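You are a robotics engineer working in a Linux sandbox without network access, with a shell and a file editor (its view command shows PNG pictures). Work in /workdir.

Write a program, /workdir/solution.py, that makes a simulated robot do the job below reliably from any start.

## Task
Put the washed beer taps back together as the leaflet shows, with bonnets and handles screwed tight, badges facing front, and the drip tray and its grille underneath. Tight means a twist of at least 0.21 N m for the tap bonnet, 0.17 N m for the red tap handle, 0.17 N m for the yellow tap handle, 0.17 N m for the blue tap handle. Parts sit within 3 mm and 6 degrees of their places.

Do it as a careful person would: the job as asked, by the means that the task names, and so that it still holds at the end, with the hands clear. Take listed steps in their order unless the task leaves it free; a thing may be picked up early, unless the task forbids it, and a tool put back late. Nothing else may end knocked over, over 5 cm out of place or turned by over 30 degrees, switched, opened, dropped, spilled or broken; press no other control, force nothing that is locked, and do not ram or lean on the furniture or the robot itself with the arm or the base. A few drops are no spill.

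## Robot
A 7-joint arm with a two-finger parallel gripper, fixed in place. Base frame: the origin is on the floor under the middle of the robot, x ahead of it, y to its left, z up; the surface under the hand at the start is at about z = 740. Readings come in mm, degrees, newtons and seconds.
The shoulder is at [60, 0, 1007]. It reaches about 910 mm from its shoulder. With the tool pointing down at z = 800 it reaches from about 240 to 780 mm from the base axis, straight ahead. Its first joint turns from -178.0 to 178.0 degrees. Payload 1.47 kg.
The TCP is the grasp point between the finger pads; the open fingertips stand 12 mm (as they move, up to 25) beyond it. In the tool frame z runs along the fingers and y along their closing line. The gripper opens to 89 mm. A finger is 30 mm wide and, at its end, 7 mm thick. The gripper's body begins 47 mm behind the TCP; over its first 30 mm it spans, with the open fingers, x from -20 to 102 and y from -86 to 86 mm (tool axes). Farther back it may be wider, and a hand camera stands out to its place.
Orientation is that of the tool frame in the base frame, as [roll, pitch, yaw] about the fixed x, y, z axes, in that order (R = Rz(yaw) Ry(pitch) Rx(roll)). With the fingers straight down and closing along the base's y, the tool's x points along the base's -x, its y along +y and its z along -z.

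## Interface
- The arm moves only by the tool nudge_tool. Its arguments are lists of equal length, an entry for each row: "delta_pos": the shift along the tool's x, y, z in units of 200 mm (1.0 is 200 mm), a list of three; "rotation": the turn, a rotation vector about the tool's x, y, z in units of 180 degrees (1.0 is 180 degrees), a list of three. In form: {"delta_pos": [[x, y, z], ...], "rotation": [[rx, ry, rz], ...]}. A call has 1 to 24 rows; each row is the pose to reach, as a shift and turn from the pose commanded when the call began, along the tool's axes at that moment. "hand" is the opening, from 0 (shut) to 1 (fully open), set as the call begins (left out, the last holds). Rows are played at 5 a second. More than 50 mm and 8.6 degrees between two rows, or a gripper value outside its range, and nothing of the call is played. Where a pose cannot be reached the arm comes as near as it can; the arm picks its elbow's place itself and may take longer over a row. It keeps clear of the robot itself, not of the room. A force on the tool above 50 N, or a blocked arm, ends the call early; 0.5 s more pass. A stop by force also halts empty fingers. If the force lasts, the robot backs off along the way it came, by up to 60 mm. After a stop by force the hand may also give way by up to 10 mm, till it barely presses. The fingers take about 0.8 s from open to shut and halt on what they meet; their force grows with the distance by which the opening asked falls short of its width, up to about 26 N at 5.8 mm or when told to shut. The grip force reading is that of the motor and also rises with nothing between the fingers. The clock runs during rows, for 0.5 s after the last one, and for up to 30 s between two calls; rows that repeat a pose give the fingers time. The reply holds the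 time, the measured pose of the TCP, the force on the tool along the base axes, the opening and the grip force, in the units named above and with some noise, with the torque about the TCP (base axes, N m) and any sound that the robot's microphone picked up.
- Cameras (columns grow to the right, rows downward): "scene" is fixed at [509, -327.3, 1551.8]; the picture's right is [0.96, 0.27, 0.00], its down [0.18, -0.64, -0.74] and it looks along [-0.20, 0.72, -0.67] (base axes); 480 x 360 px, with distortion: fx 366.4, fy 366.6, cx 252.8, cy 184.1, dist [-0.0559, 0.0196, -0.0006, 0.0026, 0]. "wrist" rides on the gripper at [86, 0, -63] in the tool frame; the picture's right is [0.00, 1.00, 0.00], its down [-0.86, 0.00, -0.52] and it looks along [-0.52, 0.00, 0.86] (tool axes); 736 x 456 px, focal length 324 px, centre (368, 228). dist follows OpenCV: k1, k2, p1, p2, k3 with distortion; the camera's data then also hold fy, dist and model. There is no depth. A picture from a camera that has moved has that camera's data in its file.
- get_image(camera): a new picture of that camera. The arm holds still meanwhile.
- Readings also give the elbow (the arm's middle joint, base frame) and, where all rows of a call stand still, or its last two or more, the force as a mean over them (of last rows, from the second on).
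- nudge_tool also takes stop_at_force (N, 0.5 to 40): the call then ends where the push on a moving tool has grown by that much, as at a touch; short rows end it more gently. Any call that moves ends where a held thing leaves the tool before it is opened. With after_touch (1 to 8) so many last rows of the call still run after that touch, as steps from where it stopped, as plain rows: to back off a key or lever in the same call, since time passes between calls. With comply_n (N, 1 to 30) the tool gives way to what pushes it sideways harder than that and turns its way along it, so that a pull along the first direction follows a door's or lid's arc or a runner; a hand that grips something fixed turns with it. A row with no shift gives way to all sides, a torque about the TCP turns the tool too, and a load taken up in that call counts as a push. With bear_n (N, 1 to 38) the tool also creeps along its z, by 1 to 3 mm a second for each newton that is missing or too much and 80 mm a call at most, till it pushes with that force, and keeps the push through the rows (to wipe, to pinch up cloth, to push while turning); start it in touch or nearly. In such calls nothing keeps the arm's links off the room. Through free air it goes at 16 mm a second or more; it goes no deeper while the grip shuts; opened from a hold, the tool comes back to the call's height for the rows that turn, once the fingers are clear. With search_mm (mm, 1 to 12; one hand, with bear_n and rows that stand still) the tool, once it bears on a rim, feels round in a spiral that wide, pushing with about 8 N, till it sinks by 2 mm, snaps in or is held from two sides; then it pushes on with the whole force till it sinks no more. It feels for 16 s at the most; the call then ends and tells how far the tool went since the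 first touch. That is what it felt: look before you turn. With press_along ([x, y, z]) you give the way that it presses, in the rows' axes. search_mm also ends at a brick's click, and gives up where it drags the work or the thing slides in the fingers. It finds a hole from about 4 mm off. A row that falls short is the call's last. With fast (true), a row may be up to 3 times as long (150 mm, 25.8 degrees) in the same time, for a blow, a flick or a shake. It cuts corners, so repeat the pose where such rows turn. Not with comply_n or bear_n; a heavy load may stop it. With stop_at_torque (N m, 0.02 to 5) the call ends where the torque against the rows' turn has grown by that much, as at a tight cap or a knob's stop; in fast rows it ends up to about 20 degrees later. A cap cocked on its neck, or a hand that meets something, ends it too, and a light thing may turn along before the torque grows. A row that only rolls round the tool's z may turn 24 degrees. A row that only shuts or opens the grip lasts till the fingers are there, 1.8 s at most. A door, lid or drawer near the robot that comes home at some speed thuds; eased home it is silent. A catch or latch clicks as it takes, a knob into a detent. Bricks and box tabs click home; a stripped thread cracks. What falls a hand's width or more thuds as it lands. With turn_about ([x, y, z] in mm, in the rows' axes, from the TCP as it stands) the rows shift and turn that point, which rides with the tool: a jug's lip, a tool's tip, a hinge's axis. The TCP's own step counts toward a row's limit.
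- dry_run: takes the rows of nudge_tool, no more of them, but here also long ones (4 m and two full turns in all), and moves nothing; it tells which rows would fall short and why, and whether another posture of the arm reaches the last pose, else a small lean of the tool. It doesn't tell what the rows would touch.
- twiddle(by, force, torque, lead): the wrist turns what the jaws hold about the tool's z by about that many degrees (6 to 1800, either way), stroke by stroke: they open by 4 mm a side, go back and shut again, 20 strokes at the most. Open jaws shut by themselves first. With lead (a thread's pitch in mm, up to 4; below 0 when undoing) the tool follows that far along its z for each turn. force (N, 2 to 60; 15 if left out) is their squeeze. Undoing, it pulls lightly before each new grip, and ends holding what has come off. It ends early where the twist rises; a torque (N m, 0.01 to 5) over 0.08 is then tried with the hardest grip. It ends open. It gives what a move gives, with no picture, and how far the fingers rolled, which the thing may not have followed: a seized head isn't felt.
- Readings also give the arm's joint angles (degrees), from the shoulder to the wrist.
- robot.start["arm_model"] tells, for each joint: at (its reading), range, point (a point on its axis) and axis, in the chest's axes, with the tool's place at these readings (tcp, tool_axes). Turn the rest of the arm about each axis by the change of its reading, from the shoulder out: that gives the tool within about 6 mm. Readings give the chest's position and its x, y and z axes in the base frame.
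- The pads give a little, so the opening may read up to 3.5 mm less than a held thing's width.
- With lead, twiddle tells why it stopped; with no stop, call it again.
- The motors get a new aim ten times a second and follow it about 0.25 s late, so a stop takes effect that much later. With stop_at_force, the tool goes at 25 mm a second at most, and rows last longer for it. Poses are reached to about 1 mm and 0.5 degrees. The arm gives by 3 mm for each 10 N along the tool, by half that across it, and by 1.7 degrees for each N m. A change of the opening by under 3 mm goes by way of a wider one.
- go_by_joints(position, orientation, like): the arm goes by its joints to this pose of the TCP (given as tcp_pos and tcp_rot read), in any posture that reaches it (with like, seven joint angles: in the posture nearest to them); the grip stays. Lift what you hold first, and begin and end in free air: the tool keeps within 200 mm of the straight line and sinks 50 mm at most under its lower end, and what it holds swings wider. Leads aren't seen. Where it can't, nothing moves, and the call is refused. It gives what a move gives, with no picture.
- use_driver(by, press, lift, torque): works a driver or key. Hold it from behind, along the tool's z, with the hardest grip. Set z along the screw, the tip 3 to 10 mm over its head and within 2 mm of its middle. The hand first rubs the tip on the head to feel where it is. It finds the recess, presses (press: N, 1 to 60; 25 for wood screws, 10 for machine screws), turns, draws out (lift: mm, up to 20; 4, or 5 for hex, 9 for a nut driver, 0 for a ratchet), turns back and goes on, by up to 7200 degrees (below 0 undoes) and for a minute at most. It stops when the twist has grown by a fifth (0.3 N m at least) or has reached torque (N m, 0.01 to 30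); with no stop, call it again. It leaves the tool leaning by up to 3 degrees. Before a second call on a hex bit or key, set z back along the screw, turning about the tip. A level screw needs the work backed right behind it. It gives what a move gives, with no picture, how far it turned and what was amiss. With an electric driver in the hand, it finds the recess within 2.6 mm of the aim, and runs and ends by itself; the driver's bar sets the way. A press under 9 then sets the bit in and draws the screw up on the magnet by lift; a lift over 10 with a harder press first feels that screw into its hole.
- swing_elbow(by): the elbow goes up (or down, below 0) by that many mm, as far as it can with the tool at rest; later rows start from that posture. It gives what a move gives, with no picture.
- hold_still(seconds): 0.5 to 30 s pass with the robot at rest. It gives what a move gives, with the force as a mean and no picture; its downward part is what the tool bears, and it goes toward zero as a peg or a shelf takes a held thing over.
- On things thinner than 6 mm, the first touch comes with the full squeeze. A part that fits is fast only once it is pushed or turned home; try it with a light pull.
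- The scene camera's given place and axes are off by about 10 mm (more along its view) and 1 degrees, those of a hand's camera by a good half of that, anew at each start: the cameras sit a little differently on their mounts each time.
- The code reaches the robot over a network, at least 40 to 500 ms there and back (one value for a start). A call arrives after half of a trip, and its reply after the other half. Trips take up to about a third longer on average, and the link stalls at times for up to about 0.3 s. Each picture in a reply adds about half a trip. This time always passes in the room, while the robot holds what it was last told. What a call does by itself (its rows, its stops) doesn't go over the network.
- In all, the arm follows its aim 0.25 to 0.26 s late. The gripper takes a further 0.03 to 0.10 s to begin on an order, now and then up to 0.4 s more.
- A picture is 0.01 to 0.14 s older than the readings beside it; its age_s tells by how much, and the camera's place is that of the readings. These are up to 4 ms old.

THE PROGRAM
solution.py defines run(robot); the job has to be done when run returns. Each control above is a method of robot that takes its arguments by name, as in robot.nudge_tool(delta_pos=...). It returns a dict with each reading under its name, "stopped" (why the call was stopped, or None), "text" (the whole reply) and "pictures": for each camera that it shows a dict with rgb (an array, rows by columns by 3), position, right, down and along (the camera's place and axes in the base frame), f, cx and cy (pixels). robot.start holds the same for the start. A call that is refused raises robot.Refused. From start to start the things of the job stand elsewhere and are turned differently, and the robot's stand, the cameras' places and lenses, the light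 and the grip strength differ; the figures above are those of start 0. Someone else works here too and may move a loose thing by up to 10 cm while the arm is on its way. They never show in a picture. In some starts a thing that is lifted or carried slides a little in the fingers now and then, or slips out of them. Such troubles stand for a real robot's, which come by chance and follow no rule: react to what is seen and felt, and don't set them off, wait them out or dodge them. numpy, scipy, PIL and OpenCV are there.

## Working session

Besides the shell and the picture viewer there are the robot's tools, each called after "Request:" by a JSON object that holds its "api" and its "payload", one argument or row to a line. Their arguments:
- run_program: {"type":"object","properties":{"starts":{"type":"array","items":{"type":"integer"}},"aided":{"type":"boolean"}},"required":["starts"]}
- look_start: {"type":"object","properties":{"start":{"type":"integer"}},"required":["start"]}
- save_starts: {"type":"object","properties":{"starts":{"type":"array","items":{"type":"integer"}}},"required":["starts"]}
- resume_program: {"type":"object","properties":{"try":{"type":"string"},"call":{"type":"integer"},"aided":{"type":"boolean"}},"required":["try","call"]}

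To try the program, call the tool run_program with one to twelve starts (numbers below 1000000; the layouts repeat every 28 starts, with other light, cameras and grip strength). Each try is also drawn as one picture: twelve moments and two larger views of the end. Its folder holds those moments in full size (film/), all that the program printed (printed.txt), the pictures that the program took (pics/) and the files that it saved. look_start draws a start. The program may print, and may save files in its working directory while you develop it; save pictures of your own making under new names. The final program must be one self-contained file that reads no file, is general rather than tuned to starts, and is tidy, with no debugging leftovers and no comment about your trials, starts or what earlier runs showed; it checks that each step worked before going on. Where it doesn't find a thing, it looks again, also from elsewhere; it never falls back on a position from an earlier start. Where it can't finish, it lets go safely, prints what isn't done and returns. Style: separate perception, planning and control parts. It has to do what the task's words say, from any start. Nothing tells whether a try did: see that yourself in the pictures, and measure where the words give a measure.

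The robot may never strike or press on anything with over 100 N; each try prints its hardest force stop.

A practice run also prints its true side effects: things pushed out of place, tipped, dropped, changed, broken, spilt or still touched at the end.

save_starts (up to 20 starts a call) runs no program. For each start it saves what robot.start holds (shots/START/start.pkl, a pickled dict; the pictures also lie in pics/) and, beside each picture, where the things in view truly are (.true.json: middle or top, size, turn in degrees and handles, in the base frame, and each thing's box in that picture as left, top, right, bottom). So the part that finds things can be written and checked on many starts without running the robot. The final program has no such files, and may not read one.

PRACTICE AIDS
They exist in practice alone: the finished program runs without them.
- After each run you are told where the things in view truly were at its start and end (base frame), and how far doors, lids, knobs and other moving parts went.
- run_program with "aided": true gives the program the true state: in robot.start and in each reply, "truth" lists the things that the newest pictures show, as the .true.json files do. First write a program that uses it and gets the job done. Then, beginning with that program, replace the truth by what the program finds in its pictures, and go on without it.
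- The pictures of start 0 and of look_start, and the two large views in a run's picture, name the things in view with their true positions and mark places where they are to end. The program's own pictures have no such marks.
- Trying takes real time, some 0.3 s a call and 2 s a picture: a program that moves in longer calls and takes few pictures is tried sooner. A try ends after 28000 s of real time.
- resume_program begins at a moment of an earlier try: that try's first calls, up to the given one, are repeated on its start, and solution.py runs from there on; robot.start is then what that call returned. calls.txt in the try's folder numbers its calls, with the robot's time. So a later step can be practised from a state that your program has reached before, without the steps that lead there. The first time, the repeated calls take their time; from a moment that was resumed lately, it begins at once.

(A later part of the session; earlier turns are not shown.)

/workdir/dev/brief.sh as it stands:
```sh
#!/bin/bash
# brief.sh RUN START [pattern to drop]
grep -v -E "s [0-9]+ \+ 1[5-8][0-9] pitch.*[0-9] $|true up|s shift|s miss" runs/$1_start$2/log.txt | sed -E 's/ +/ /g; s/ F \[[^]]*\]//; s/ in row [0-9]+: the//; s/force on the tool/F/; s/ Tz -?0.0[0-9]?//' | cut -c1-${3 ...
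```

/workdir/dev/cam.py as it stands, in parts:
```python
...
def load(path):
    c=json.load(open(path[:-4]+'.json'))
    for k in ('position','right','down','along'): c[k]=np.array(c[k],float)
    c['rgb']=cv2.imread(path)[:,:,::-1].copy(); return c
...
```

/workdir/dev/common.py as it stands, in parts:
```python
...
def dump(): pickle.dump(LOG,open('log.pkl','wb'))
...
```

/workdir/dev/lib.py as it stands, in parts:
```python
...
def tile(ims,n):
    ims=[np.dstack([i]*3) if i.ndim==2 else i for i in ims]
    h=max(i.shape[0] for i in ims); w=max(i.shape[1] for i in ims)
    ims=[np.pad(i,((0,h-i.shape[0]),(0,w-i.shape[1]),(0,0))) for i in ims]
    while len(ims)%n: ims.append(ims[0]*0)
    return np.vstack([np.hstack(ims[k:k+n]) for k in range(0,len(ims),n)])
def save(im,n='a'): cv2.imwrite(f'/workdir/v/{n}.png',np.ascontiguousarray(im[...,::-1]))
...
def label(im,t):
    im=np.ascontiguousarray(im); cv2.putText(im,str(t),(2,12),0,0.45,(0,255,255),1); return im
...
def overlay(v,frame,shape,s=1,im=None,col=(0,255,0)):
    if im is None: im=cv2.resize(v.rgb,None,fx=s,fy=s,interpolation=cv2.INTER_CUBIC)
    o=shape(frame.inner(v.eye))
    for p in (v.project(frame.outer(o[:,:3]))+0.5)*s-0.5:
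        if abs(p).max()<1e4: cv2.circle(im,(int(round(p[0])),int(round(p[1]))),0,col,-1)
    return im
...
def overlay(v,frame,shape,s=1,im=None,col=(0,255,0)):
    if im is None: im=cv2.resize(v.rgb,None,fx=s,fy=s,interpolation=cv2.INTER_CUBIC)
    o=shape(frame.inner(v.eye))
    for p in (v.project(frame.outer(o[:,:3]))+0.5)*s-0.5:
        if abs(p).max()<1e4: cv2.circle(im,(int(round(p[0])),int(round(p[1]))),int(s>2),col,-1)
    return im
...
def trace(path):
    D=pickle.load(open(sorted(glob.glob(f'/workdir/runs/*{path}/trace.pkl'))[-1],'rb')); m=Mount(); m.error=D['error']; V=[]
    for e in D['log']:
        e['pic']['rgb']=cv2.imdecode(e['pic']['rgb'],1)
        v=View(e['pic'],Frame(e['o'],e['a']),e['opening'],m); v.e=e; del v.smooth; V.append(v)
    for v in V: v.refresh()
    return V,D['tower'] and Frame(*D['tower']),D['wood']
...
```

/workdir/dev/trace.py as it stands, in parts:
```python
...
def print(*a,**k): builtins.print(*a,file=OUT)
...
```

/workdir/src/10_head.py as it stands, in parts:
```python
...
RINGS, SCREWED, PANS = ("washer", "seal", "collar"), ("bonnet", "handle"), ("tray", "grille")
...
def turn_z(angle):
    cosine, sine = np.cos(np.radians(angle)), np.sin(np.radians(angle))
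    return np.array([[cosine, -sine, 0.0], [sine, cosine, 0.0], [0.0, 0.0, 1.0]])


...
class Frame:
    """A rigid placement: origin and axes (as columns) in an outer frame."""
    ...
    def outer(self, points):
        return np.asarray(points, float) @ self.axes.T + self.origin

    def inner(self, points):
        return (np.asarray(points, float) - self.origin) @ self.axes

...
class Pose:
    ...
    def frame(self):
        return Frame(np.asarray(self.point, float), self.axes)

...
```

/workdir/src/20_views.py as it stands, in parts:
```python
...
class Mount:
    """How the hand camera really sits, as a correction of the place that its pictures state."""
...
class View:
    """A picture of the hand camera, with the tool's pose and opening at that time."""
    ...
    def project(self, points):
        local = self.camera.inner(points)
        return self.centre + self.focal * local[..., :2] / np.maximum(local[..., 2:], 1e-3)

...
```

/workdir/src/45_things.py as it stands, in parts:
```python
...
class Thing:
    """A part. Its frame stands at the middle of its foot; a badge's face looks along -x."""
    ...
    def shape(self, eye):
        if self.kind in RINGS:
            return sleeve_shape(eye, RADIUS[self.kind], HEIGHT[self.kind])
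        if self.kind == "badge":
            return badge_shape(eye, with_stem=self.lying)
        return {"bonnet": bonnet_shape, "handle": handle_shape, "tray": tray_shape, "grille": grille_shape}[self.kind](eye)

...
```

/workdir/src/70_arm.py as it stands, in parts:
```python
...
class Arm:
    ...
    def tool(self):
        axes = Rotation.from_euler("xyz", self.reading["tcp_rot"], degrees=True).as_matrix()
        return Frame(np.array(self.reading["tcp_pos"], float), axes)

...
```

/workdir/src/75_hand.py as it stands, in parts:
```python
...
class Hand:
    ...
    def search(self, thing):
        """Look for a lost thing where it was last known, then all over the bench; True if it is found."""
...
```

```bash
cd /workdir && grep -E " cpu " runs/028_start124/log.txt | awk '{printf "%s ", $NF}'; echo; grep -E " cpu " runs/028_start1/log.txt | awk '{printf "%s ", $NF}'; echo; grep -E " cpu " runs/028_start130/log.txt | awk '{printf "%s ", $NF}'; echo; ls -l --time-style=full-iso runs/028_start124/ | head; grep -B1 -A3 "holds" runs/028_start*/log.txt | grep -A4 -E "pitch -(20|30|40|10) .* w 5[678]" | grep -E "in hand|in fingers|holds" | sed -E 's/runs.028_start//; s/.log.txt//; s/ +/ /g; s/axis.*yaw//; s/ q .*//' | paste - - - | cut -c1-170 | head -30
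```

```text
42 44 60 67 79 81 104 4831 8600 10012 11706 13235 13769 15518 15519 15520 15524 15527 15529 15531 15533 15536 15539 15540 15542 15548 15550 15552 15554 15555 15557 15568 15581 15589 15601 15607 
38 40 43 78 82 92 152 171 173 177 179 225 277 281 288 289 292 295 296 326 336 341 342 343 344 345 346 347 348 349 376 461 488 493 496 510 523 540 542 
36 37 38 41 47 50 52 61 68 76 80 82 84 92 101 111 121 131 142 143 145 152 154 156 157 161 173 176 178 259 
total 177500
-rw-r--r-- 1 agent agent     34253 1970-01-01 00:00:00.000000000 +0000 calls.txt
drwxr-xr-x 2 agent agent      4096 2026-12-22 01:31:33.423911839 +0000 film
-rw-r--r-- 1 agent agent   1614449 1970-01-01 00:00:00.000000000 +0000 film.png
-rw-r--r-- 1 agent agent     32285 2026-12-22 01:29:45.483908119 +0000 log.txt
drwxr-xr-x 2 agent agent     36864 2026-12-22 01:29:13.907907030 +0000 pics
-rw-r--r-- 1 agent agent       184 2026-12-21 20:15:38.206690236 +0000 printed.txt
-rw-r--r-- 1 agent agent    115452 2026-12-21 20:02:32.936192267 +0000 solution.py
-rw-r--r-- 1 agent agent 179898968 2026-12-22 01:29:45.799908129 +0000 trace.pkl
1: [13] 88s holds [-19.9 267.3 45. ]  -180 pitch -30	1- in hand off [ 0.5 0. -0.7] tilt 0	1- in fingers [ 0. -0. 0.7] [ 0. -1.7 0. ] 0.48 0.76
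1: [18] 127s holds [-101.3 266.7 45. ]  -180 pitch -30	1- in hand off [-0.3 -0. -1.3] tilt 2	1- in fingers [-0. -0. 3.1] [-0. 0.7 -0. ] 0.37 0.54
1- in hand off [-1.2 -0.2 1.2] tilt 1	1: [96] 650s holds [-179.7 267.1 45. ]  -180 pitch -10	1- in hand off [-0. -1.1 -2.5] tilt 4
1- in fingers [0. 0. 2.] [0. 0.9 0. ] 0.05 0.23	112: [13] 88s holds [-104.8 283.2 45. ]  -182 pitch -30	112- in hand off [ 0. -0.4 0. ] tilt 0
112- in fingers [ 0.1 0. -0.6] [-0. -0.6 0. ] 0.53 0.58	112: [16] 112s holds [-185. 284.4 45. ]  -181 pitch -30	112- in hand off [-0.1 -0.1 -0.4] tilt 0
112- in fingers [0.1 0. 0.1] [-0. -1.1 -0. ] 0.49 0.79	112: [19] 138s holds [-25.3 280.7 45. ]  -181 pitch -30	112- in hand off [ 0.2 -0.2 -0.2] tilt 0
112- in fingers [-0. 0. 0.1] [-0. -1.3 0. ] 0.45 0.81	121: [12] 83s holds [-149.7 310.6 45. ]  -178 pitch -30	121- in hand off [-0.8 -0.6 -0.9] tilt 1
121- in fingers [-0. -0. 1.2] [ 0. -2.1 0. ] 0.51 0.74	121: [15] 106s holds [-229.8 307.3 45. ]  -178 pitch -30	121- in hand off [-0.2 0. -0.6] tilt 0
121- in fingers [ 0. -0. -0.1] [-0. 1.2 0. ] 0.58 0.66	121: [18] 133s holds [-70.3 313.3 45. ]  -178 pitch -20	121- in hand off [-1.1 -0.8 -1.2] tilt 4
121- in fingers [-0. 0. 2.1] [ 0. 0.3 -0. ] 0.20 0.36	124: [13] 87s holds [-117.7 282.2 45. ]  -170 pitch -30	124- in hand off [ 0.5 -1.1 -0.9] tilt 5
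124- in fingers [-0. 0. 2.7] [ 0. -0.6 0. ] 0.14 0.56	124- in hand off [-0.3 -1.2 0.7] tilt 5	124: [38] 296s holds [-196.9 267.6 45. ]  -168 pitch -30
124- in hand off [-0.6 -0.1 -1.2] tilt 1	124- in fingers [-0. -0. 0.7] [ 0. -0.2 -0. ] 0.33 0.40	124: [217] 2626s holds [-39.4 295.9 45. ]  -170 pitch -30
124- in hand off [ 0.4 -0. 0.4] tilt 0	124- in fingers [0. 0. 0.4] [ 0. -1.5 -0. ] 0.40 0.69	130: [12] 89s holds [-102. 285.4 45. ]  -173 pitch -20
130- in hand off [ 0.3 -0.7 -0.8] tilt 1	130- in fingers [ 0. -0. 0.4] [ 0. -2.2 0. ] 0.58 0.62	130: [15] 116s holds [-181.3 276.2 45. ]  -173 pitch -20
130- in hand off [-0.9 -0.2 -0.6] tilt 0	130- in fingers [-0. -0. 1.2] [-0. -3.2 -0. ] 0.61 0.56	130: [18] 143s holds [-22.5 294.1 45. ]  -173 pitch -20
130- in hand off [-0.1 0.3 0.3] tilt 3	130- in fingers [ 0. 0. -0.4] [-0. 0.1 -0. ] 0.56 0.51	135: [12] 91s holds [-186.3 303.4 45. ]  -179 pitch -20
135- in hand off [ 0.7 1.4 -1.9] tilt 5	135- in fingers [-0. 0. 2.4] [ 0. -0.2 -0. ] 0.21 0.39	135: [58] 382s holds [-266.7 301.9 45. ]  -179 pitch -20
135- in hand off [ 0.2 0.2 -0.5] tilt 0	135- in fingers [-0. -0. 0.9] [-0. -2.5 0. ] 0.65 0.70	135: [61] 411s holds [-106.6 304.8 45. ]  -179 pitch -20
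135- in hand off [-0.1 -0.3 0.2] tilt 1	135- in fingers [ 0. -0. 0.5] [ 0. -2.2 -0. ] 0.49 0.77	21: [14] 97s holds [-173.9 279.9 45. ]  -186 pitch -30
21- in hand off [-0.7 0.1 -0.2] tilt 0	21- in fingers [-0. -0. 1.1] [-0. -2.2 -0. ] 0.62 0.65	21: [159] 995s holds [-254.1 286.6 45. ]  -183 pitch -30
21- in hand off [ 0.3 -0.4 0.2] tilt 0	21- in fingers [ 0. -0. -1.1] [ 0. 0.5 -0. ] 0.68 0.56	4: [12] 86s holds [-140.3 266.2 45. ]  -175 pitch -30
4- in hand off [ 0. -1. -0.2] tilt 1	4- in fingers [-0. -0. 1.4] [ 0. -2. 0.] 0.55 0.71	4: [15] 114s holds [-221. 259.7 45. ]  -175 pitch -30
4- in hand off [ 0.3 -0. -0. ] tilt 0	4- in fingers [-0. 0. 0.9] [ 0. -1.6 0. ] 0.48 0.67	4: [20] 155s holds [-61.4 272.4 45. ]  -175 pitch -20
4- in hand off [-0. -0.2 -0.3] tilt 0	4- in fingers [0. 0. 1.] [ 0. -2.7 0. ] 0.51 0.65	
```

```bash
cd /workdir && cat > dev/p28.py <<'EOF'
import sys; sys.path.insert(0,'dev')
from lib import *
ims=[]
for s,i in ((1,13),(1,18),(21,14),(121,12),(121,18),(135,12)):
    V,T,w=trace(f'028_start{s}'); v=V[i]; k,o,a=v.e['held']; th=Thing(k,v.tool@Frame(o,a))
    ims.append(label(overlay(v,th.frame,th.shape,2)[300:912,400:1070][::1,::1],f'{s} {i}'))
save(cv2.resize(tile(ims,3),None,fx=.7,fy=.7,interpolation=cv2.INTER_AREA))
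EOF
python3 dev/p28.py
```

```text
(no output)
```

View /workdir/v/a.png

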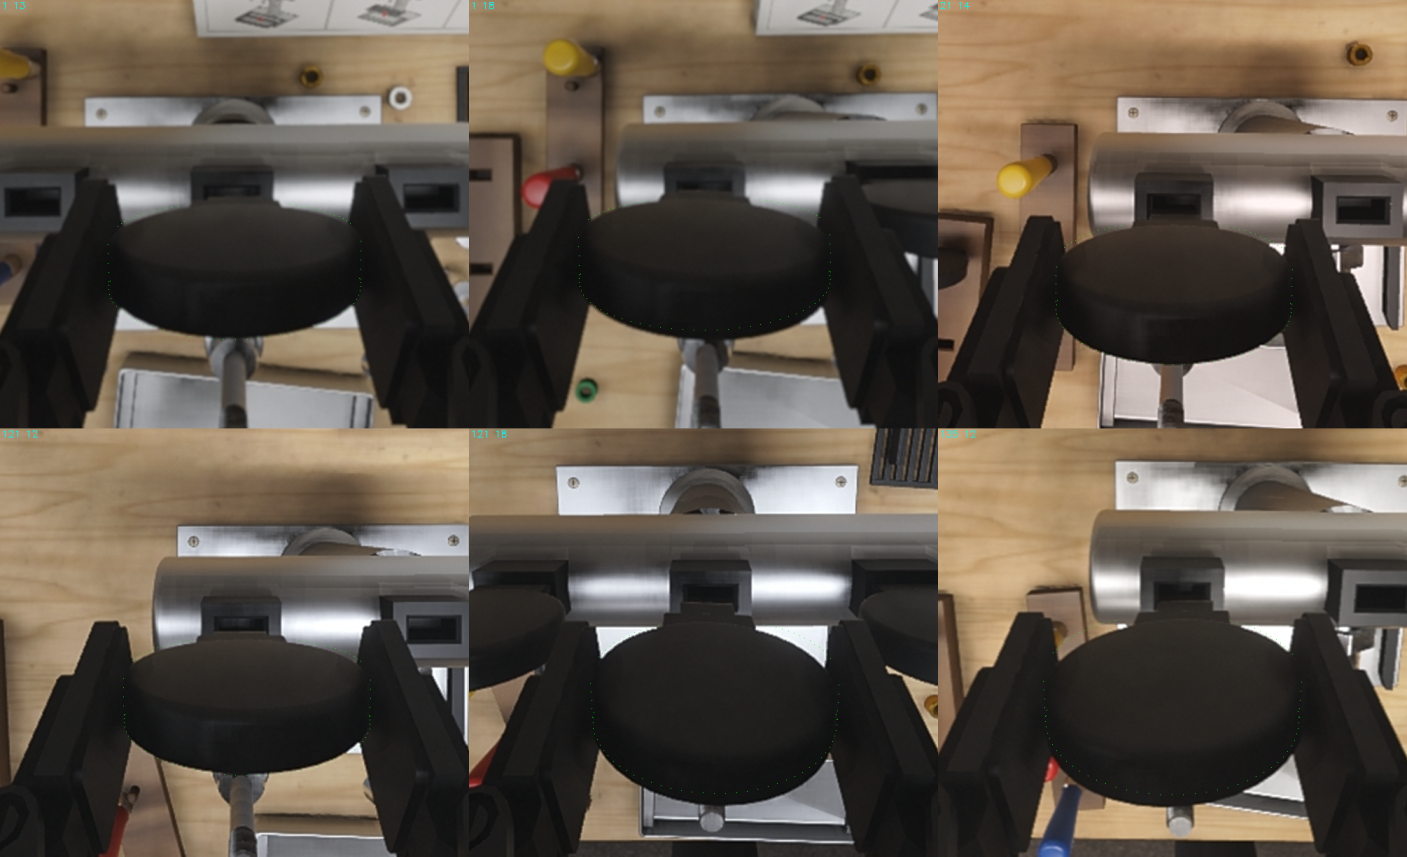

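```bash
cd /workdir
cat > dev/p29.py <<'EOF'
import sys,re; sys.path.insert(0,'dev')
from lib import *
for s in (1,4,21,112,121,124,130,135):
    L=open(f'runs/028_start{s}/log.txt').read().split('\n'); yaw=float(L[0].split(']')[1].split()[0]); out=[]
    for i,l in enumerate(L):
        if 'holds' in l and ' 45. ]' in l and 'in hand' in L[i+1]:
            f=lambda t,k:(np.array(re.search(k+r' \[([^\]]*)\]',t).group(1).replace(',',' ').split(),float)@turn_z(yaw)).round(1)
            out.append(f"shift{f(L[i-2],'shift')[:2]} miss{f(L[i-1],'miss')[:2]} t{L[i+1].split()[-1]}")
    print(s,' | '.join(out))
EOF
python3 dev/p29.py; echo; grep -h "in hand off" -A1 runs/028_start*/log.txt | grep -v "^--" | paste - - | awk '{print}' | sed -E 's/ +/ /g' | awk -F'tilt' '{split($2,a," "); if (a[1]>=3 && a[1]<170) print}' | cut -c1-120 | head -40; grep -c "in hand off" runs/028_start*/log.txt | tr '\n' ' '
```

```text
 in hand off [-2.9 -0.3 -0.7] tilt 8	 in hand off [-2.4 -0.6 -0.5] tilt 8
 in fingers [ 0.5 -0. -1. ] [-0. -7.5 -0. ] 0.00 0.33	 in hand off [ 2.5 0.2 -3.8] tilt 96
 in fingers [ 0. -0. -1.9] [ 0. -2.6 0. ] 0.31 0.40	 in hand off [-0. -1.1 -2.5] tilt 4
 in fingers [-0. 0. 0.5] [-0. 0.7 0. ] 0.93 0.93	 in hand off [ 1.1 0.2 -1.9] tilt 5
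 in fingers [-0. 0. 1.5] [-0. 4.4 0. ] 0.40 0.90	 in hand off [ 0. 0.2 -0.5] tilt 6
 in fingers [ 0. -0. -0.6] [ 0. -5.6 0. ] 0.52 0.92	 in hand off [ 0.6 -0.2 -1.3] tilt 5
 in fingers [ 0. -0. 0.9] [-0. 3.6 0. ] 0.71 0.82	 in hand off [ 0.3 -0.5 -1. ] tilt 4
 in fingers [0. 0. 2.1] [-0. -2.5 0. ] 0.10 0.71	 in hand off [-1.5 -0.5 0.2] tilt 4
 in fingers [0. 0. 3.7] [-0. 2.9 -0. ] 0.64 0.91	 in hand off [ 3.6 -0. -3.8] tilt 3
 in fingers [-0. -0. 0.2] [-0. 2.7 0. ] 0.79 0.93	 in hand off [-0.8 0.4 -0.4] tilt 3
 in fingers [-0. -0. 2.4] [-0. 6.4 0. ] 0.21 0.89	 in hand off [-1.9 -0.6 1.9] tilt 7
 in fingers [0. 0. 0.2] [ 0. -4.7 0. ] 0.46 0.88	 in hand off [-0.4 -0.6 -0.2] tilt 5
 in fingers [-0.2 -0. 2.2] [-0. 1.2 -0. ] 0.54 0.89	 in hand off [-1.1 0.3 1.5] tilt 3
 in fingers [ 0. -0. -0.1] [-0. 1.2 0. ] 0.58 0.66	 in hand off [-1.1 -0.8 -1.2] tilt 4
 in fingers [ 0. -0. -1.3] [-0. -4.2 0. ] 0.93 0.93	 in hand off [-1.3 -0. -0.7] tilt 3
 in fingers [ 0. 0. -0.5] [ 0. -8.2 0. ] 0.53 0.72	 in hand off [-0.8 -0.1 -0.9] tilt 8
 in fingers [ 0. 0. -0.9] [-0. -0.2 -0. ] 0.55 0.56	 in hand off [-6. -0.9 2.7] tilt 5
 in fingers [ 0.2 -0. 4.9] [ 0. -3.1 0. ] 0.70 0.54	 in hand off [ 0.5 -1.1 -0.9] tilt 5
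 in fingers [-0. 0. 2.7] [ 0. -0.6 0. ] 0.14 0.56	 in hand off [-0.3 -1.2 0.7] tilt 5
 in fingers [-0. -0. 1.] [ 0. -0.9 0. ] 0.52 0.55	 in hand off [-1.3 -0.9 -0.4] tilt 9
 in hand off [-1. -1.3 -0.4] tilt 10	 in fingers [-0.2 -0. 6.4] [ 0. -6.3 -0. ] 0.05 0.37
 in hand off [ 3.9 -0.4 0. ] tilt 114	 in fingers [ 0.3 -0. -9. ] [ 0. -1.8 0. ] 0.34 0.51
 in hand off [ 7.8 -0.7 -7. ] tilt 116	 in fingers [-0. 0. -0.6] [ 0. -0.2 0. ] 0.54 0.54
 in hand off [ 0.4 -0.4 0.7] tilt 6	 in fingers [ 0. -0. -1.] [-0. -4.3 0. ] 0.46 0.70
 in hand off [ 1.5 0.1 -0.5] tilt 10	 in fingers [-0.2 0. -0. ] [-0. 2.5 0. ] 0.45 0.74
 in hand off [ 0.2 0.3 -0.3] tilt 5	 in fingers [-0. -0. 1.6] [ 0. 2.7 -0. ] 0.65 0.73
 in hand off [-0.1 -0.2 -0.6] tilt 8	 in fingers [0. 0. 0.3] [ 0. -0. 0.] 0.61 0.64
 in hand off [-0.1 0.3 0.3] tilt 3	 in fingers [ 0. 0. -0.4] [-0. 0.1 -0. ] 0.56 0.51
 in hand off [-0.4 0. -0.5] tilt 4	 in fingers [-0. 0. 0.8] [-0. 1.6 -0. ] 0.82 0.93
 in hand off [ 3.1 0.1 -2.3] tilt 13	 in fingers [ 0. -0. -1.4] [ 0. -2.9 0. ] 0.53 0.56
 in hand off [ 6.5 0.3 -7. ] tilt 5	 in fingers [0. 0. 2.2] [-0. -0.7 -0. ] 0.82 0.95
 in hand off [ 5.1 0.7 -5.9] tilt 4	 in fingers [ 0.1 0. -19.3] [ 0. -0.4 -0. ] 0.58 0.71
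 in hand off [ 0.7 1.4 -1.9] tilt 5	 in fingers [-0. 0. 2.4] [ 0. -0.2 -0. ] 0.21 0.39
 in hand off [-0.9 0.9 -4.1] tilt 13	 in hand off [-1.3 1.8 -4.4] tilt 13
 in fingers [ 0.1 0. -2.5] [-0. -9.8 -0. ] 0.81 0.84	 in hand off [ 0.6 0.1 -1.7] tilt 3
 in fingers [ 0. 0. -0.3] [ 0. -3.8 -0. ] 0.49 0.81	 in hand off [ 0. 0.4 -1. ] tilt 4
 in fingers [ 0. -0. -1.8] [ 0. -9.9 -0. ] 1.00 1.00	 in hand off [ 0.9 -0.3 -0.9] tilt 4
 in fingers [0. 0. 1.9] [ 0. 5. -0.] 0.86 0.96	 in hand off [0.1 0.4 0.1] tilt 7
 in fingers [ 0. -0. -1.3] [ 0. -12.1 -0. ] 0.32 1.00	 in hand off [ 0.7 -0.4 -0.9] tilt 12
 in fingers [ 0.2 -0. -3.9] [ -0. -15.7 -0. ] 0.55 0.89	 in hand off [ 1.6 0.1 -2.1] tilt 15
runs/028_start1/log.txt:26 runs/028_start112/log.txt:20 runs/028_start121/log.txt:19 runs/028_start124/log.txt:24 runs/028_start130/log.txt:20 runs/028_start135/log.txt:25 runs/028_start21/log.txt:12 runs/028_start4/log.txt:21 Traceback (most recent call last):
  File "/workdir/dev/p29.py", line 4, in <module>
    L=open(f'runs/028_start{s}/log.txt').read().split('\n'); yaw=float(L[0].split(']')[1].split()[0]); out=[]
                                                                 ~~~~~^^^^^^^^^^^^^^^^^^^^^^^^^^^^^^^
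ValueError: could not convert string to float: '6s'
```

```bash
cd /workdir && dev/brief.sh 028 112 140 | grep -B12 -m1 "not on its thread"; echo; dev/brief.sh 028 4 150 | grep -B6 -A1 -m1 "36 mm short"; grep -m3 "SOUND" runs/028_start4/log.txt | cut -c1-250;  echo; dev/brief.sh 028 1 150 | grep -A5 "TROUBLE it slipped"; dev/brief.sh 028 1 150 | grep -B5 -A3 "55 mm short"; dev/brief.sh 028 130 150 | grep -B4 -m1 "no clear way"
```

```text
 in fingers [ 0. -0. 0.6] [-0. 4. 0.] 1.00 1.00
 [45] 394s collar rests at -0.3 off [0.1 0.1] w 18.0 28.1 
 [46] 397s inspect collar [ 0. 0. -0.6] support 0.70 w 26.3 0.0 
handle blue cpu 68
 [47] 409s holds [-170. 154.2 56. ] axis [0. 0. 1.] yaw -85 pitch 0 q [ 53 16 31 114 -10 52 -51] w 24.8 28.0 
 in fingers [-1. 0. 4.7] [-0. 6.7 0. ] 0.33 0.49
 in fingers [-0.1 0. -2.8] [-0. 1.2 0. ] 0.51 0.61
 in fingers [ 0.2 0. -9.3] [-0. -1.4 0. ] 0.58 0.61
 [50] 418s catches at 13.7 off [-0.1 0.5 13.7] w 24.8 28.0 F 
 [50] 422s handle rests at -2.7 off [ 2.3 -0.5] w 24.8 28.4 
 SOUND 427s heard: thud, thud
 SOUND 429s heard: thud, thud
 [50] 447s TROUBLE it is not on its thread at [-72.3 -76. 332. ] w 32.7 0.0 

 in fingers [ 0. -0. 0.] [ 0. -0.7 -0. ] 0.41 0.51
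 [97] 1075s handle rests at -0.7 off [-0.1 0.1] w 24.8 27.7 
 SOUND 1078s out of reach, approached as far as the arm can: row 7 (row 7: joint 6 at its end (1 is at the shoulder); short by 3.0 mm and 6.0 degrees)
 [97] 1078s 0 + 59 pitch -73 Tz 0.11 w 24.8 28.1 
 SOUND 1082s out of reach, approached as far as the arm can: row 3 (row 3: joint 6 at its end (1 is at the shoulder); short by 10.0 mm and 0.0 degrees
 SOUND 1083s out of reach, approached as far as the arm can: row 1 (row 1: joint 6 at its end (1 is at the shoulder); short by 37.0 mm and 0.0 degrees
 [97] 1083s TROUBLE a move ended 36 mm short: out of reach at [-85.5 87.8 344. ] w 32.0 0.0 
 SOUND 1086s out of reach, approached as far as the arm can: row 1 (row 1: joint 6 at its end (1 is at the shoulder); short by 24.0 mm and 0.0 degrees
      SOUND 945s heard: thud
      SOUND 1078s out of reach, approached as far as the arm can: row 7 (row 7: joint 6 at its end (1 is at the shoulder); short by 3.0 mm and 6.0 degrees)
      SOUND 1082s out of reach, approached as far as the arm can: row 3 (row 3: joint 6 at its end (1 is at the shoulder); short by 10.0 mm and 0.0 degrees)

 [110] 779s TROUBLE it slipped out of the fingers at [-147.5 -240. 197.3] w 0.0 20.2 held thing left th
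 identify [-145.6 -237.6 0. ] [-162.9 -255.2 30.7] [0.5 0.9 0.1] 0.22
 novelties [array([-223.6, -369.8]), array([ -7.9, 270.5]), array([-88.6, 269.4]), array([-172. , 268.4]), array([-169.1, -284.9])]
 identify [-223.6 -369.8 0. ] [-217.7 -374.4 14. ] [ 0. -0. 1.] 0.43
 identify [ -7.9 270.5 0. ] [ -3.5 279.9 10.7] [ 0.7 -0.7 -0.1] 0.34
 identify [-88.6 269.4 0. ] [-80. 281.3 14.9] [-0.7 -0.7 -0. ] 0.22
--
 [144] 974s TROUBLE it slipped out of the fingers at [-126.1 -194.1 69.7] w 0.2 15.6 held thing left th
 identify [-123.9 -191.3 0. ] [-124.2 -191.3 14. ] [0. 0. 1.] 0.58
 identify [-122.5 -190.6 0. ] [-125.5 -192.1 13.6] [0. 0.1 1. ] 0.50
 novelties [array([-223.6, -369.8]), array([-11.1, 270.1]), array([-174.1, 269. ]), array([-90.2, 267.9]), array([-168.9, -285.4])]
 identify [-223.6 -369.8 0. ] [-218.6 -375.8 12.5] [-0.3 1. 0.1] 0.48
 identify [-11.1 270.1 0. ] [ -2.8 279.8 10.1] [ 0.7 -0.7 -0. ] 0.36
 in fingers [-0. 0. 0.3] [ 0. -0.1 0. ] 0.96 0.96
 [180] 1277s collar rests at 0.0 off [0.6 0.1] w 18.7 24.8 F 
 [181] 1280s inspect collar [ 0. 0. -0.8] support 0.49 w 25.9 0.1 
handle blue cpu 288
 SOUND 1282s out of reach, approached as far as the arm can: row 2 (row 2: joint 1 at its end (1 is at the shoulder); short by 3.0 mm and 0.0 degrees)
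 [181] 1282s TROUBLE a move ended 55 mm short: out of reach at [-72.4 -78.9 325. ] w 38.8 0.0 
handle blue cpu 289
 [183] 1297s holds [-97.3 191.1 56. ] axis [0. 0. 1.] yaw -65 pitch 0 q [ 92 34 -23 87 14 62 -94] w 24.4 24.4 
 in fingers [ 0.1 0. -8.3] [-0. -1. -0.] 0.21 0.41
 in fingers [ -0. 0. -21.5] [-0. 0.1 -0. ] 0.42 0.54
 in hand off [ -3.9 -0.3 -20.7] tilt 1
 in fingers [-0. 0. -0.1] [-0. 0. -0.] 0.42 0.42
 [313] 2076s tray rests at -2.4 off [ 0.5 -0.3] w 2.8 25.6 
 [313] 2079s TROUBLE there is no clear way at [-177.5 1. 86.5] w 16.0 0.1 
```

```bash
cd /workdir && cat > dev/p28.py <<'EOF'
import sys; sys.path.insert(0,'dev')
from lib import *
import re
H=[]
for s in (1,4,21,112,121,124,130,135):
    V,T,w=trace(f'028_start{s}'); last=None
    for i,v in enumerate(V):
        h=v.e['held']
        if h and (last is None or last[0]!=h[0] or last[1]!=i-1):
            th=Thing(h[0],v.tool@Frame(h[1],h[2])); c=[t for t in v.e['truth'] or [] if h[0] in t['name'] and np.linalg.norm(t['centre']-th.middle)<30]
            t=min(c,key=lambda t:np.linalg.norm(t['centre']-th.middle)) if c else None
            if T.inner(v.tool.origin)[2]>200 or h[0] in PANS: H.append(dict(s=s,i=i,pic=v.e['pic'],o=v.e['o'],a=v.e['a'],opening=v.opening,held=h,t=t,tag=v.e['tag'],err=v.mount.error,off=np.median(v.mount.offsets,axis=0),wood=w))
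        last=h and (h[0],i)
pickle.dump(H,open('dev/cache/inhand.pkl','wb')); print(len(H))
EOF
python3 dev/p28.py; cat >> dev/lib.py <<'EOF'
def inhand(kinds=None):
    out=[]
    for h in pickle.load(open('/workdir/dev/cache/inhand.pkl','rb')):
        if kinds and h['held'][0] not in kinds: continue
        m=Mount(); m.error=h['err']; m.offsets=[h['off']]*5; v=View(h['pic'],Frame(h['o'],h['a']),h['opening'],m); v.h=h
        k=h['held'][0]; out.append((v,Thing(k,v.tool@Frame(*h['held'][1:]),h['tag'].split()[1] if k in('handle','badge') else '')))
    return out
def dots(v,th,s=2,im=None,col=(0,255,0)):
    if im is None: im=cv2.resize(v.rgb,None,fx=s,fy=s,interpolation=cv2.INTER_CUBIC)
    for p in (v.project(th.frame.outer(th.shape(th.frame.inner(v.eye))[:,:3]))+0.5)*s-0.5: cv2.circle(im,(int(round(p[0])),int(round(p[1]))),1,col,-1)
    return im
EOF
cat > dev/p30.py <<'EOF'
import sys; sys.path.insert(0,'dev')
from lib import *
ims=[]
for v,th in inhand(['handle'])[:14]:
    t=v.h['t']; ims.append(label(dots(v,th)[370:790,636:836],f"{v.h['s']} {v.h['i']} "+(f"{np.round(t['centre']-th.middle).astype(int)}{t['tilt']}" if t else '')))
save(tile(ims,7))
EOF
python3 dev/p30.py; sed -i 's/yaw=float(L\[0\]/yaw=float([l for l in L if l.startswith("tower")][0]/' dev/p29.py; python3 dev/p29.py
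```

```text
142
1 shift[ 1.7 -0.4] miss[ 2.3 -0.3] t0 | shift[ 0.2 -0.1] miss[0.8 0.4] t2 | shift[ 1.6 -0.2] miss[-1.1 -0.1] t4
4 shift[0.7 0.4] miss[ 1.2 -0.6] t1 | shift[-0.1  0.1] miss[-0.9 -1.1] t0 | shift[ 0.2 -0.4] miss[-1.1 -0.3] t0
21 shift[0.9 0.4] miss[0.4 0.1] t0 | shift[-0.1  0.1] miss[-0.9 -0.9] t0
112 shift[0.5 1.1] miss[ 1.1 -0.1] t0 | shift[ 0.2 -0.2] miss[0.7 0.1] t0 | shift[ 0.1 -0.6] miss[ 1.7 -0.3] t0
121 shift[0.8 0.3] miss[ 1.2 -0.9] t1 | shift[0.7 0.2] miss[ 1.3 -0.7] t0 | shift[ 0.1 -0.9] miss[ 0.  -1.3] t4
124 shift[1.1 0.5] miss[ 0.2 -0.9] t5 | shift[ 0.4 -0.1] miss[ 0.4 -1.1] t1 | shift[ 1. -1.] miss[-1.6  0.3] t0
130 shift[ 1.  -0.1] miss[ 0.2 -1.9] t1 | shift[1.1 0.1] miss[-1.5 -0.1] t0 | shift[ 1.1 -0.7] miss[-1.7 -0.2] t3
135 shift[1.  0.7] miss[0.8 2.5] t5 | shift[0.3 0.6] miss[-2.   0.3] t0 | shift[0.6 0.1] miss[-1.4  0.8] t1
```

View /workdir/v/a.png

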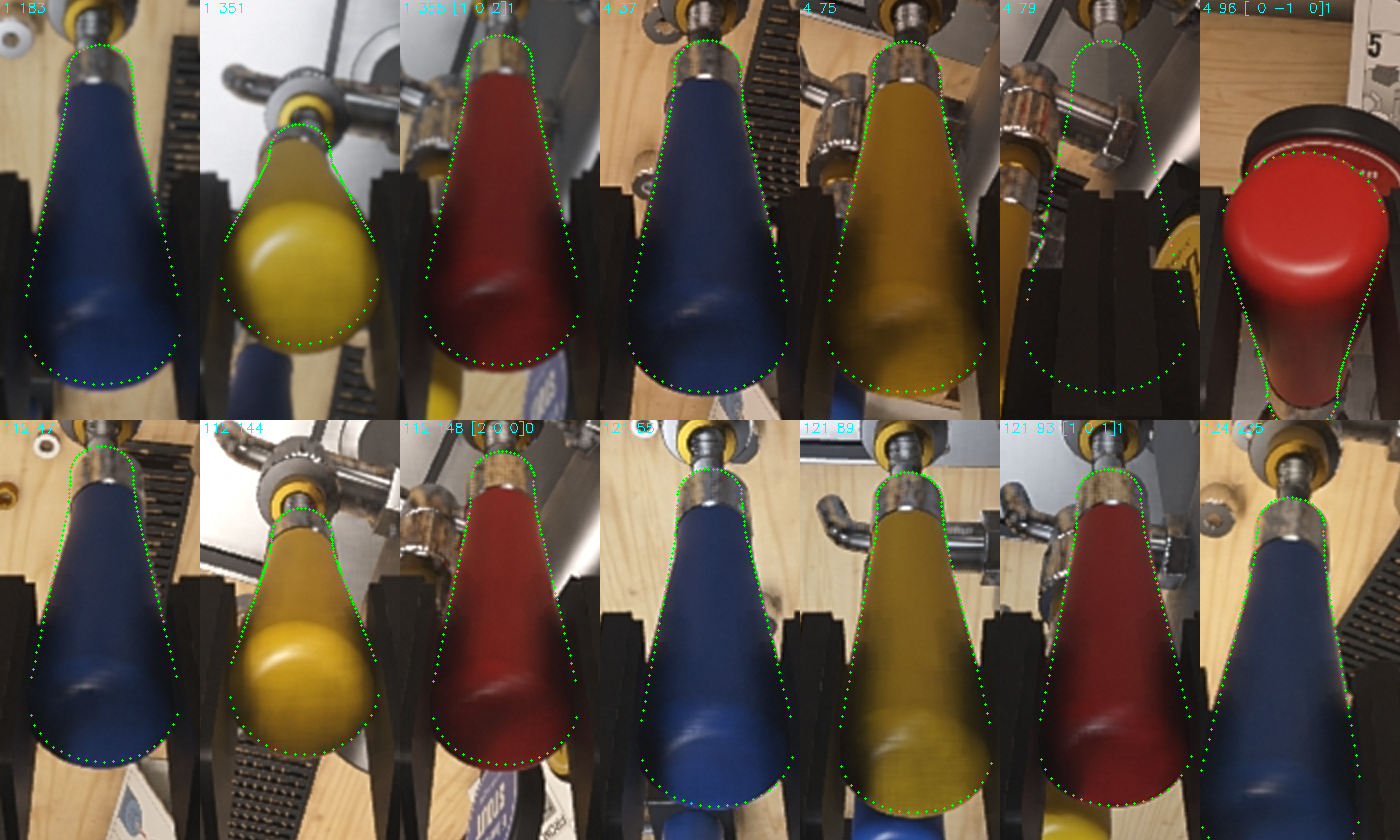

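```bash
cd /workdir && cat > dev/p29.py <<'EOF'
import sys,re; sys.path.insert(0,'dev')
from lib import *
run=sys.argv[1]
def vec(t,k): return np.array(re.search(k+r' \[([^\]]*)\]',t).group(1).replace(',',' ').split(),float)
allm=[]
for p in sorted(glob.glob(f'runs/{run}_start*/log.txt')):
    L=open(p).read().split('\n'); yaw=float([l for l in L if l.startswith("tower")][0].split(']')[1].split()[0]); R=turn_z(yaw)[:2,:2]
    m=np.array([vec(l,'miss')[:2]@R for l in L if 's miss' in l and abs(vec(l,'miss')[2])<3]); r=np.array([vec(l,'off')[:2]@R for i,l in enumerate(L) if 'rests at' in l and 'catches' not in L[i-1]]).reshape(-1,2)
    print(p[9:-8],'miss',m.mean(0),m.std(0),len(m),'rest',r.mean(0),r.std(0),len(r))
    row=[]
    for l in L:
        if 'catches' in l: row.append(f"{vec(l,'off')[2]:.1f}{np.round(vec(l,'off')[:2]@R,1)}".replace('  ',' '))
        if 'rests at' in l and row: print('    ',' '.join(row[:7]),'->',re.search(r's (\w+ rests at \S+)',l).group(1),len(row)); row=[]
EOF
python3 dev/p29.py 028 2>&1 | cut -c1-200
```

```text
/workdir/dev/p29.py:9: RuntimeWarning: Mean of empty slice.
  print(p[9:-8],'miss',m.mean(0),m.std(0),len(m),'rest',r.mean(0),r.std(0),len(r))
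numpy/_core/_methods.py:136: RuntimeWarning: invalid value encountered in divide
  ret = um.true_divide(
numpy/_core/_methods.py:222: RuntimeWarning: Degrees of freedom <= 0 for slice
  ret = _var(a, axis=axis, dtype=dtype, out=out, ddof=ddof,
numpy/_core/_methods.py:180: RuntimeWarning: invalid value encountered in divide
  arrmean = um.true_divide(arrmean, div, out=arrmean,
numpy/_core/_methods.py:211: RuntimeWarning: invalid value encountered in divide
  ret = um.true_divide(
start1 miss [-0.28 -0.47] [1.15 1.12] 20 rest [-0.08 -0.23] [0.65 0.66] 15
     14.4[1. 0.1] 14.3[ 1.1 -0.9] 14.3[2. 0.3] 15.7[-0.8 2.1] 16.9[-2.8 -1.3] 13.8[ 3.9 -0.4] 13.9[ 3.1 -0.1] -> badge rests at 16.0 12
     11.2[-1.4 -0.6] 11.4[ 1.9 -0.8] 12.4[0.8 0.9] 12.5[0.1 2.1] 12.9[-1.4 -1.3] -> badge rests at -0.5 5
     11.6[ 0.6 -1.3] -> handle rests at -0.3 1
     2.9[ 0. -0.1] 3.2[ 0.2 -1.1] 2.9[0.7 0.3] 2.7[-0.5 1.8] 2.9[-0.5 -0.9] 3.1[ 0.5 -0.9] 3.3[ 0.5 -0.4] -> grille rests at 2.6 12
start112 miss [-0.14 -0.2 ] [1.35 1.05] 22 rest [0.16 0.17] [0.34 0.4 ] 13
     46.7[ 0.8 -0.1] 47.1[ 1.2 -0.6] 46.9[1.1 0.4] -> washer rests at 0.1 3
     33.2[1.3 0.9] 33.1[0.8 0.2] -> seal rests at 2.9 2
     25.6[-0.9 -2.1] 24.6[ 0.7 -0.8] 21.8[1.5 0.9] -> bonnet rests at -0.7 3
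     13.7[0.3 0.4] -> handle rests at -2.7 1
     36.3[ 0.8 -1.1] -> seal rests at -0.2 1
     24.9[0.6 1.8] -> bonnet rests at -1.1 1
     3.1[0.2 0.9] 2.9[ 1. -1.4] 2.9[1.5 1.6] 2.9[-1.1 0.9] 2.8[-0.9 -1.3] 3.0[ 2.3 -1.1] 2.7[2.4 0.7] -> grille rests at 1.9 7
start121 miss [-0.38 -0.15] [1.17 0.66] 20 rest [ 0.12 -0.01] [0.5  0.46] 15
     9.9[ 1.3 -2.1] 10.2[ 2.3 -1.5] 12.9[0.3 3.1] 13.2[-2.1 -0.2] 12.8[ 0.4 -0.9] 12.5[3.2 0.5] 12.6[1.2 3.5] -> badge rests at -1.6 8
     25.3[0.5 1.6] 28.5[ 0.7 -1.6] -> bonnet rests at 2.3 2
     23.3[ 1. -0.6] -> bonnet rests at -0.1 1
     22.6[0.3 0.5] -> bonnet rests at 2.7 1
start124 miss [-0.46 -0.23] [1.2  0.57] 21 rest [0.05 0.08] [0.34 0.46] 13
     14.1[0.5 0.1] 11.7[ 0.9 -2.5] 14.2[1.6 2. ] 14.0[-1.1 1.4] 14.8[-1.4 -1.3] 11.2[ 3.3 -2.9] 14.0[2.8 2.6] -> badge rests at 14.1 12
     10.9[ 1.2 -0.6] 11.6[ 1.3 -0.6] 11.1[ 1.7 -0.7] 13.1[-1.8 1.8] 13.2[-0.1 -1.8] 12.7[ 2.3 -0.5] 12.4[3.2 1.3] -> badge rests at -1.4 9
     22.9[0. 0.7] 25.3[ 0.7 -2.7] 21.7[1. 1.4] -> bonnet rests at -0.8 3
     36.2[ 1.3 -0.6] 35.1[0.7 0.1] 36.1[ 2.1 -0.1] -> seal rests at 22.6 3
     14.1[-0.7 0.4] -> bonnet rests at -0.4 1
start130 miss [ 0.16 -0.08] [1.05 0.98] 22 rest [-0.01  0.28] [0.32 0.75] 16
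     9.7[ 0.7 -0.5] -> badge rests at -0.1 1
     25.8[-0.3 0. ] 25.8[ 1.6 -0.2] 24.4[0.6 1.9] 25.8[-1.8 -0.7] 26.0[-0.9 -1.7] 24.7[1.8 2.2] 25.5[2.2 2.2] -> bonnet rests at 26.6 12
     22.5[0.1 1. ] 25.7[ 2.3 -1.5] 22.7[0.1 2.1] 4.7[-0.3 1.8] 4.4[0.5 1.1] 4.2[1.2 1.1] 4.4[1.4 1.5] -> bonnet rests at 3.7 8
     44.7[0.2 0.1] 45.8[ 0.6 -0.2] 47.0[1.4 1.4] -> washer rests at -0.4 3
     5.4[ 1.3 -1. ] 5.3[ 0.9 -0.3] 5.3[0.2 1.7] 5.5[-2. 0.] 5.4[-0.2 -0.8] 5.6[3. 1.] 4.3[1.5 2.7] -> grille rests at 4.4 12
     3.9[ 0.8 -1.6] 4.1[ 2.2 -0.5] 4.1[0. 1.7] 3.8[-1.5 0.4] 3.8[-0.2 -1.7] 3.8[2.7 0.3] 3.9[1.5 3.9] -> grille rests at 4.2 12
     3.8[-0.1 -1.8] 4.0[ 2. -0.4] 3.9[0.5 1.5] 4.0[-2.  0.9] 3.9[ 0.2 -1.7] 4.1[3.3 0.6] 3.9[1. 3.5] -> grille rests at 4.0 12
     3.9[ 0.2 -1.6] 3.9[ 2.3 -1. ] 3.8[-0.1 2.6] 3.8[-1.5 0. ] 3.8[-0.6 -1.8] 3.9[3.5 1.3] 3.8[1. 3.5] -> grille rests at 3.7 12
     3.8[ 0.7 -1.4] 4.1[ 1.6 -0.1] 4.0[-0.1 0.7] 4.2[-1.7 0.3] 3.9[ 0.6 -1.6] 3.7[3. 0.7] 4.0[1.2 4.2] -> grille rests at 3.9 12
     3.9[ 0.7 -1.4] 4.0[ 1.9 -1.2] 4.0[0.2 2.5] 3.9[-1.7 -0.3] 3.9[ 0.1 -1.9] 3.8[3.2 1.5] 4.0[1. 3.6] -> grille rests at 4.0 12
     4.0[ 1.3 -1.6] 4.0[ 2.1 -0.6] 4.0[-0.2 2.6] 3.9[-1.5 -0.3] 3.9[-0.1 -1.7] 4.0[3.7 0.8] 4.1[1.5 3.9] -> grille rests at 4.0 12
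     4.0[ 0.5 -1.5] 3.8[ 2.7 -0.3] 3.9[-0.3 1.3] 3.9[-2.1 0.7] 3.8[-0.2 -1.7] 3.9[4. 0.7] 3.9[0.9 3.2] -> grille rests at 3.9 12
start135 miss [-0.81 -0.25] [1.38 1.17] 21 rest [-0.07  0.01] [0.57 0.35] 17
     8.1[2.2 3.5] 7.9[2.4 3.5] 11.8[-0.7 1. ] 11.7[-1.6 -0.9] 11.3[ 1.4 -1.6] 11.4[1. 3.3] 11.6[-0.8 4.2] -> badge rests at 10.6 12
     24.4[-0.8 0.2] 28.0[2. 1.1] -> collar rests at -0.3 2
start21 miss [-1.18 -0.33] [1.44 0.62] 3 rest [nan nan] [nan nan] 0
     9.6[-0.1 2.3] 9.5[1.9 2.5] 9.7[-0.8 3. ] 12.6[-1.3 -2.7] 12.5[ 1.3 -1.3] 9.4[1.3 3.3] 9.4[-0.5 2.9] -> badge rests at 11.6 12
     9.2[ 1.3 -0.2] 11.0[ 1.2 -0.4] 13.9[-1.2 2.9] 13.5[-1.2 -1.8] 12.9[ 1.2 -0.2] 12.9[-0.4 3. ] 12.8[0.4 4.3] -> badge rests at -0.8 8
start4 miss [-0.18 -0.3 ] [0.96 0.7 ] 21 rest [-0.33  0.11] [0.55 0.62] 22
     10.7[0.9 0.3] -> badge rests at 0.1 1
     23.4[0.1 0.5] -> bonnet rests at 3.5 1
     35.5[ 0.6 -0.4] 37.6[1.6 0.4] 37.4[0.2 1.9] 36.9[-2.2 -0.4] -> seal rests at -0.6 4
     22.5[0.8 0.5] -> bonnet rests at 1.7 1
```

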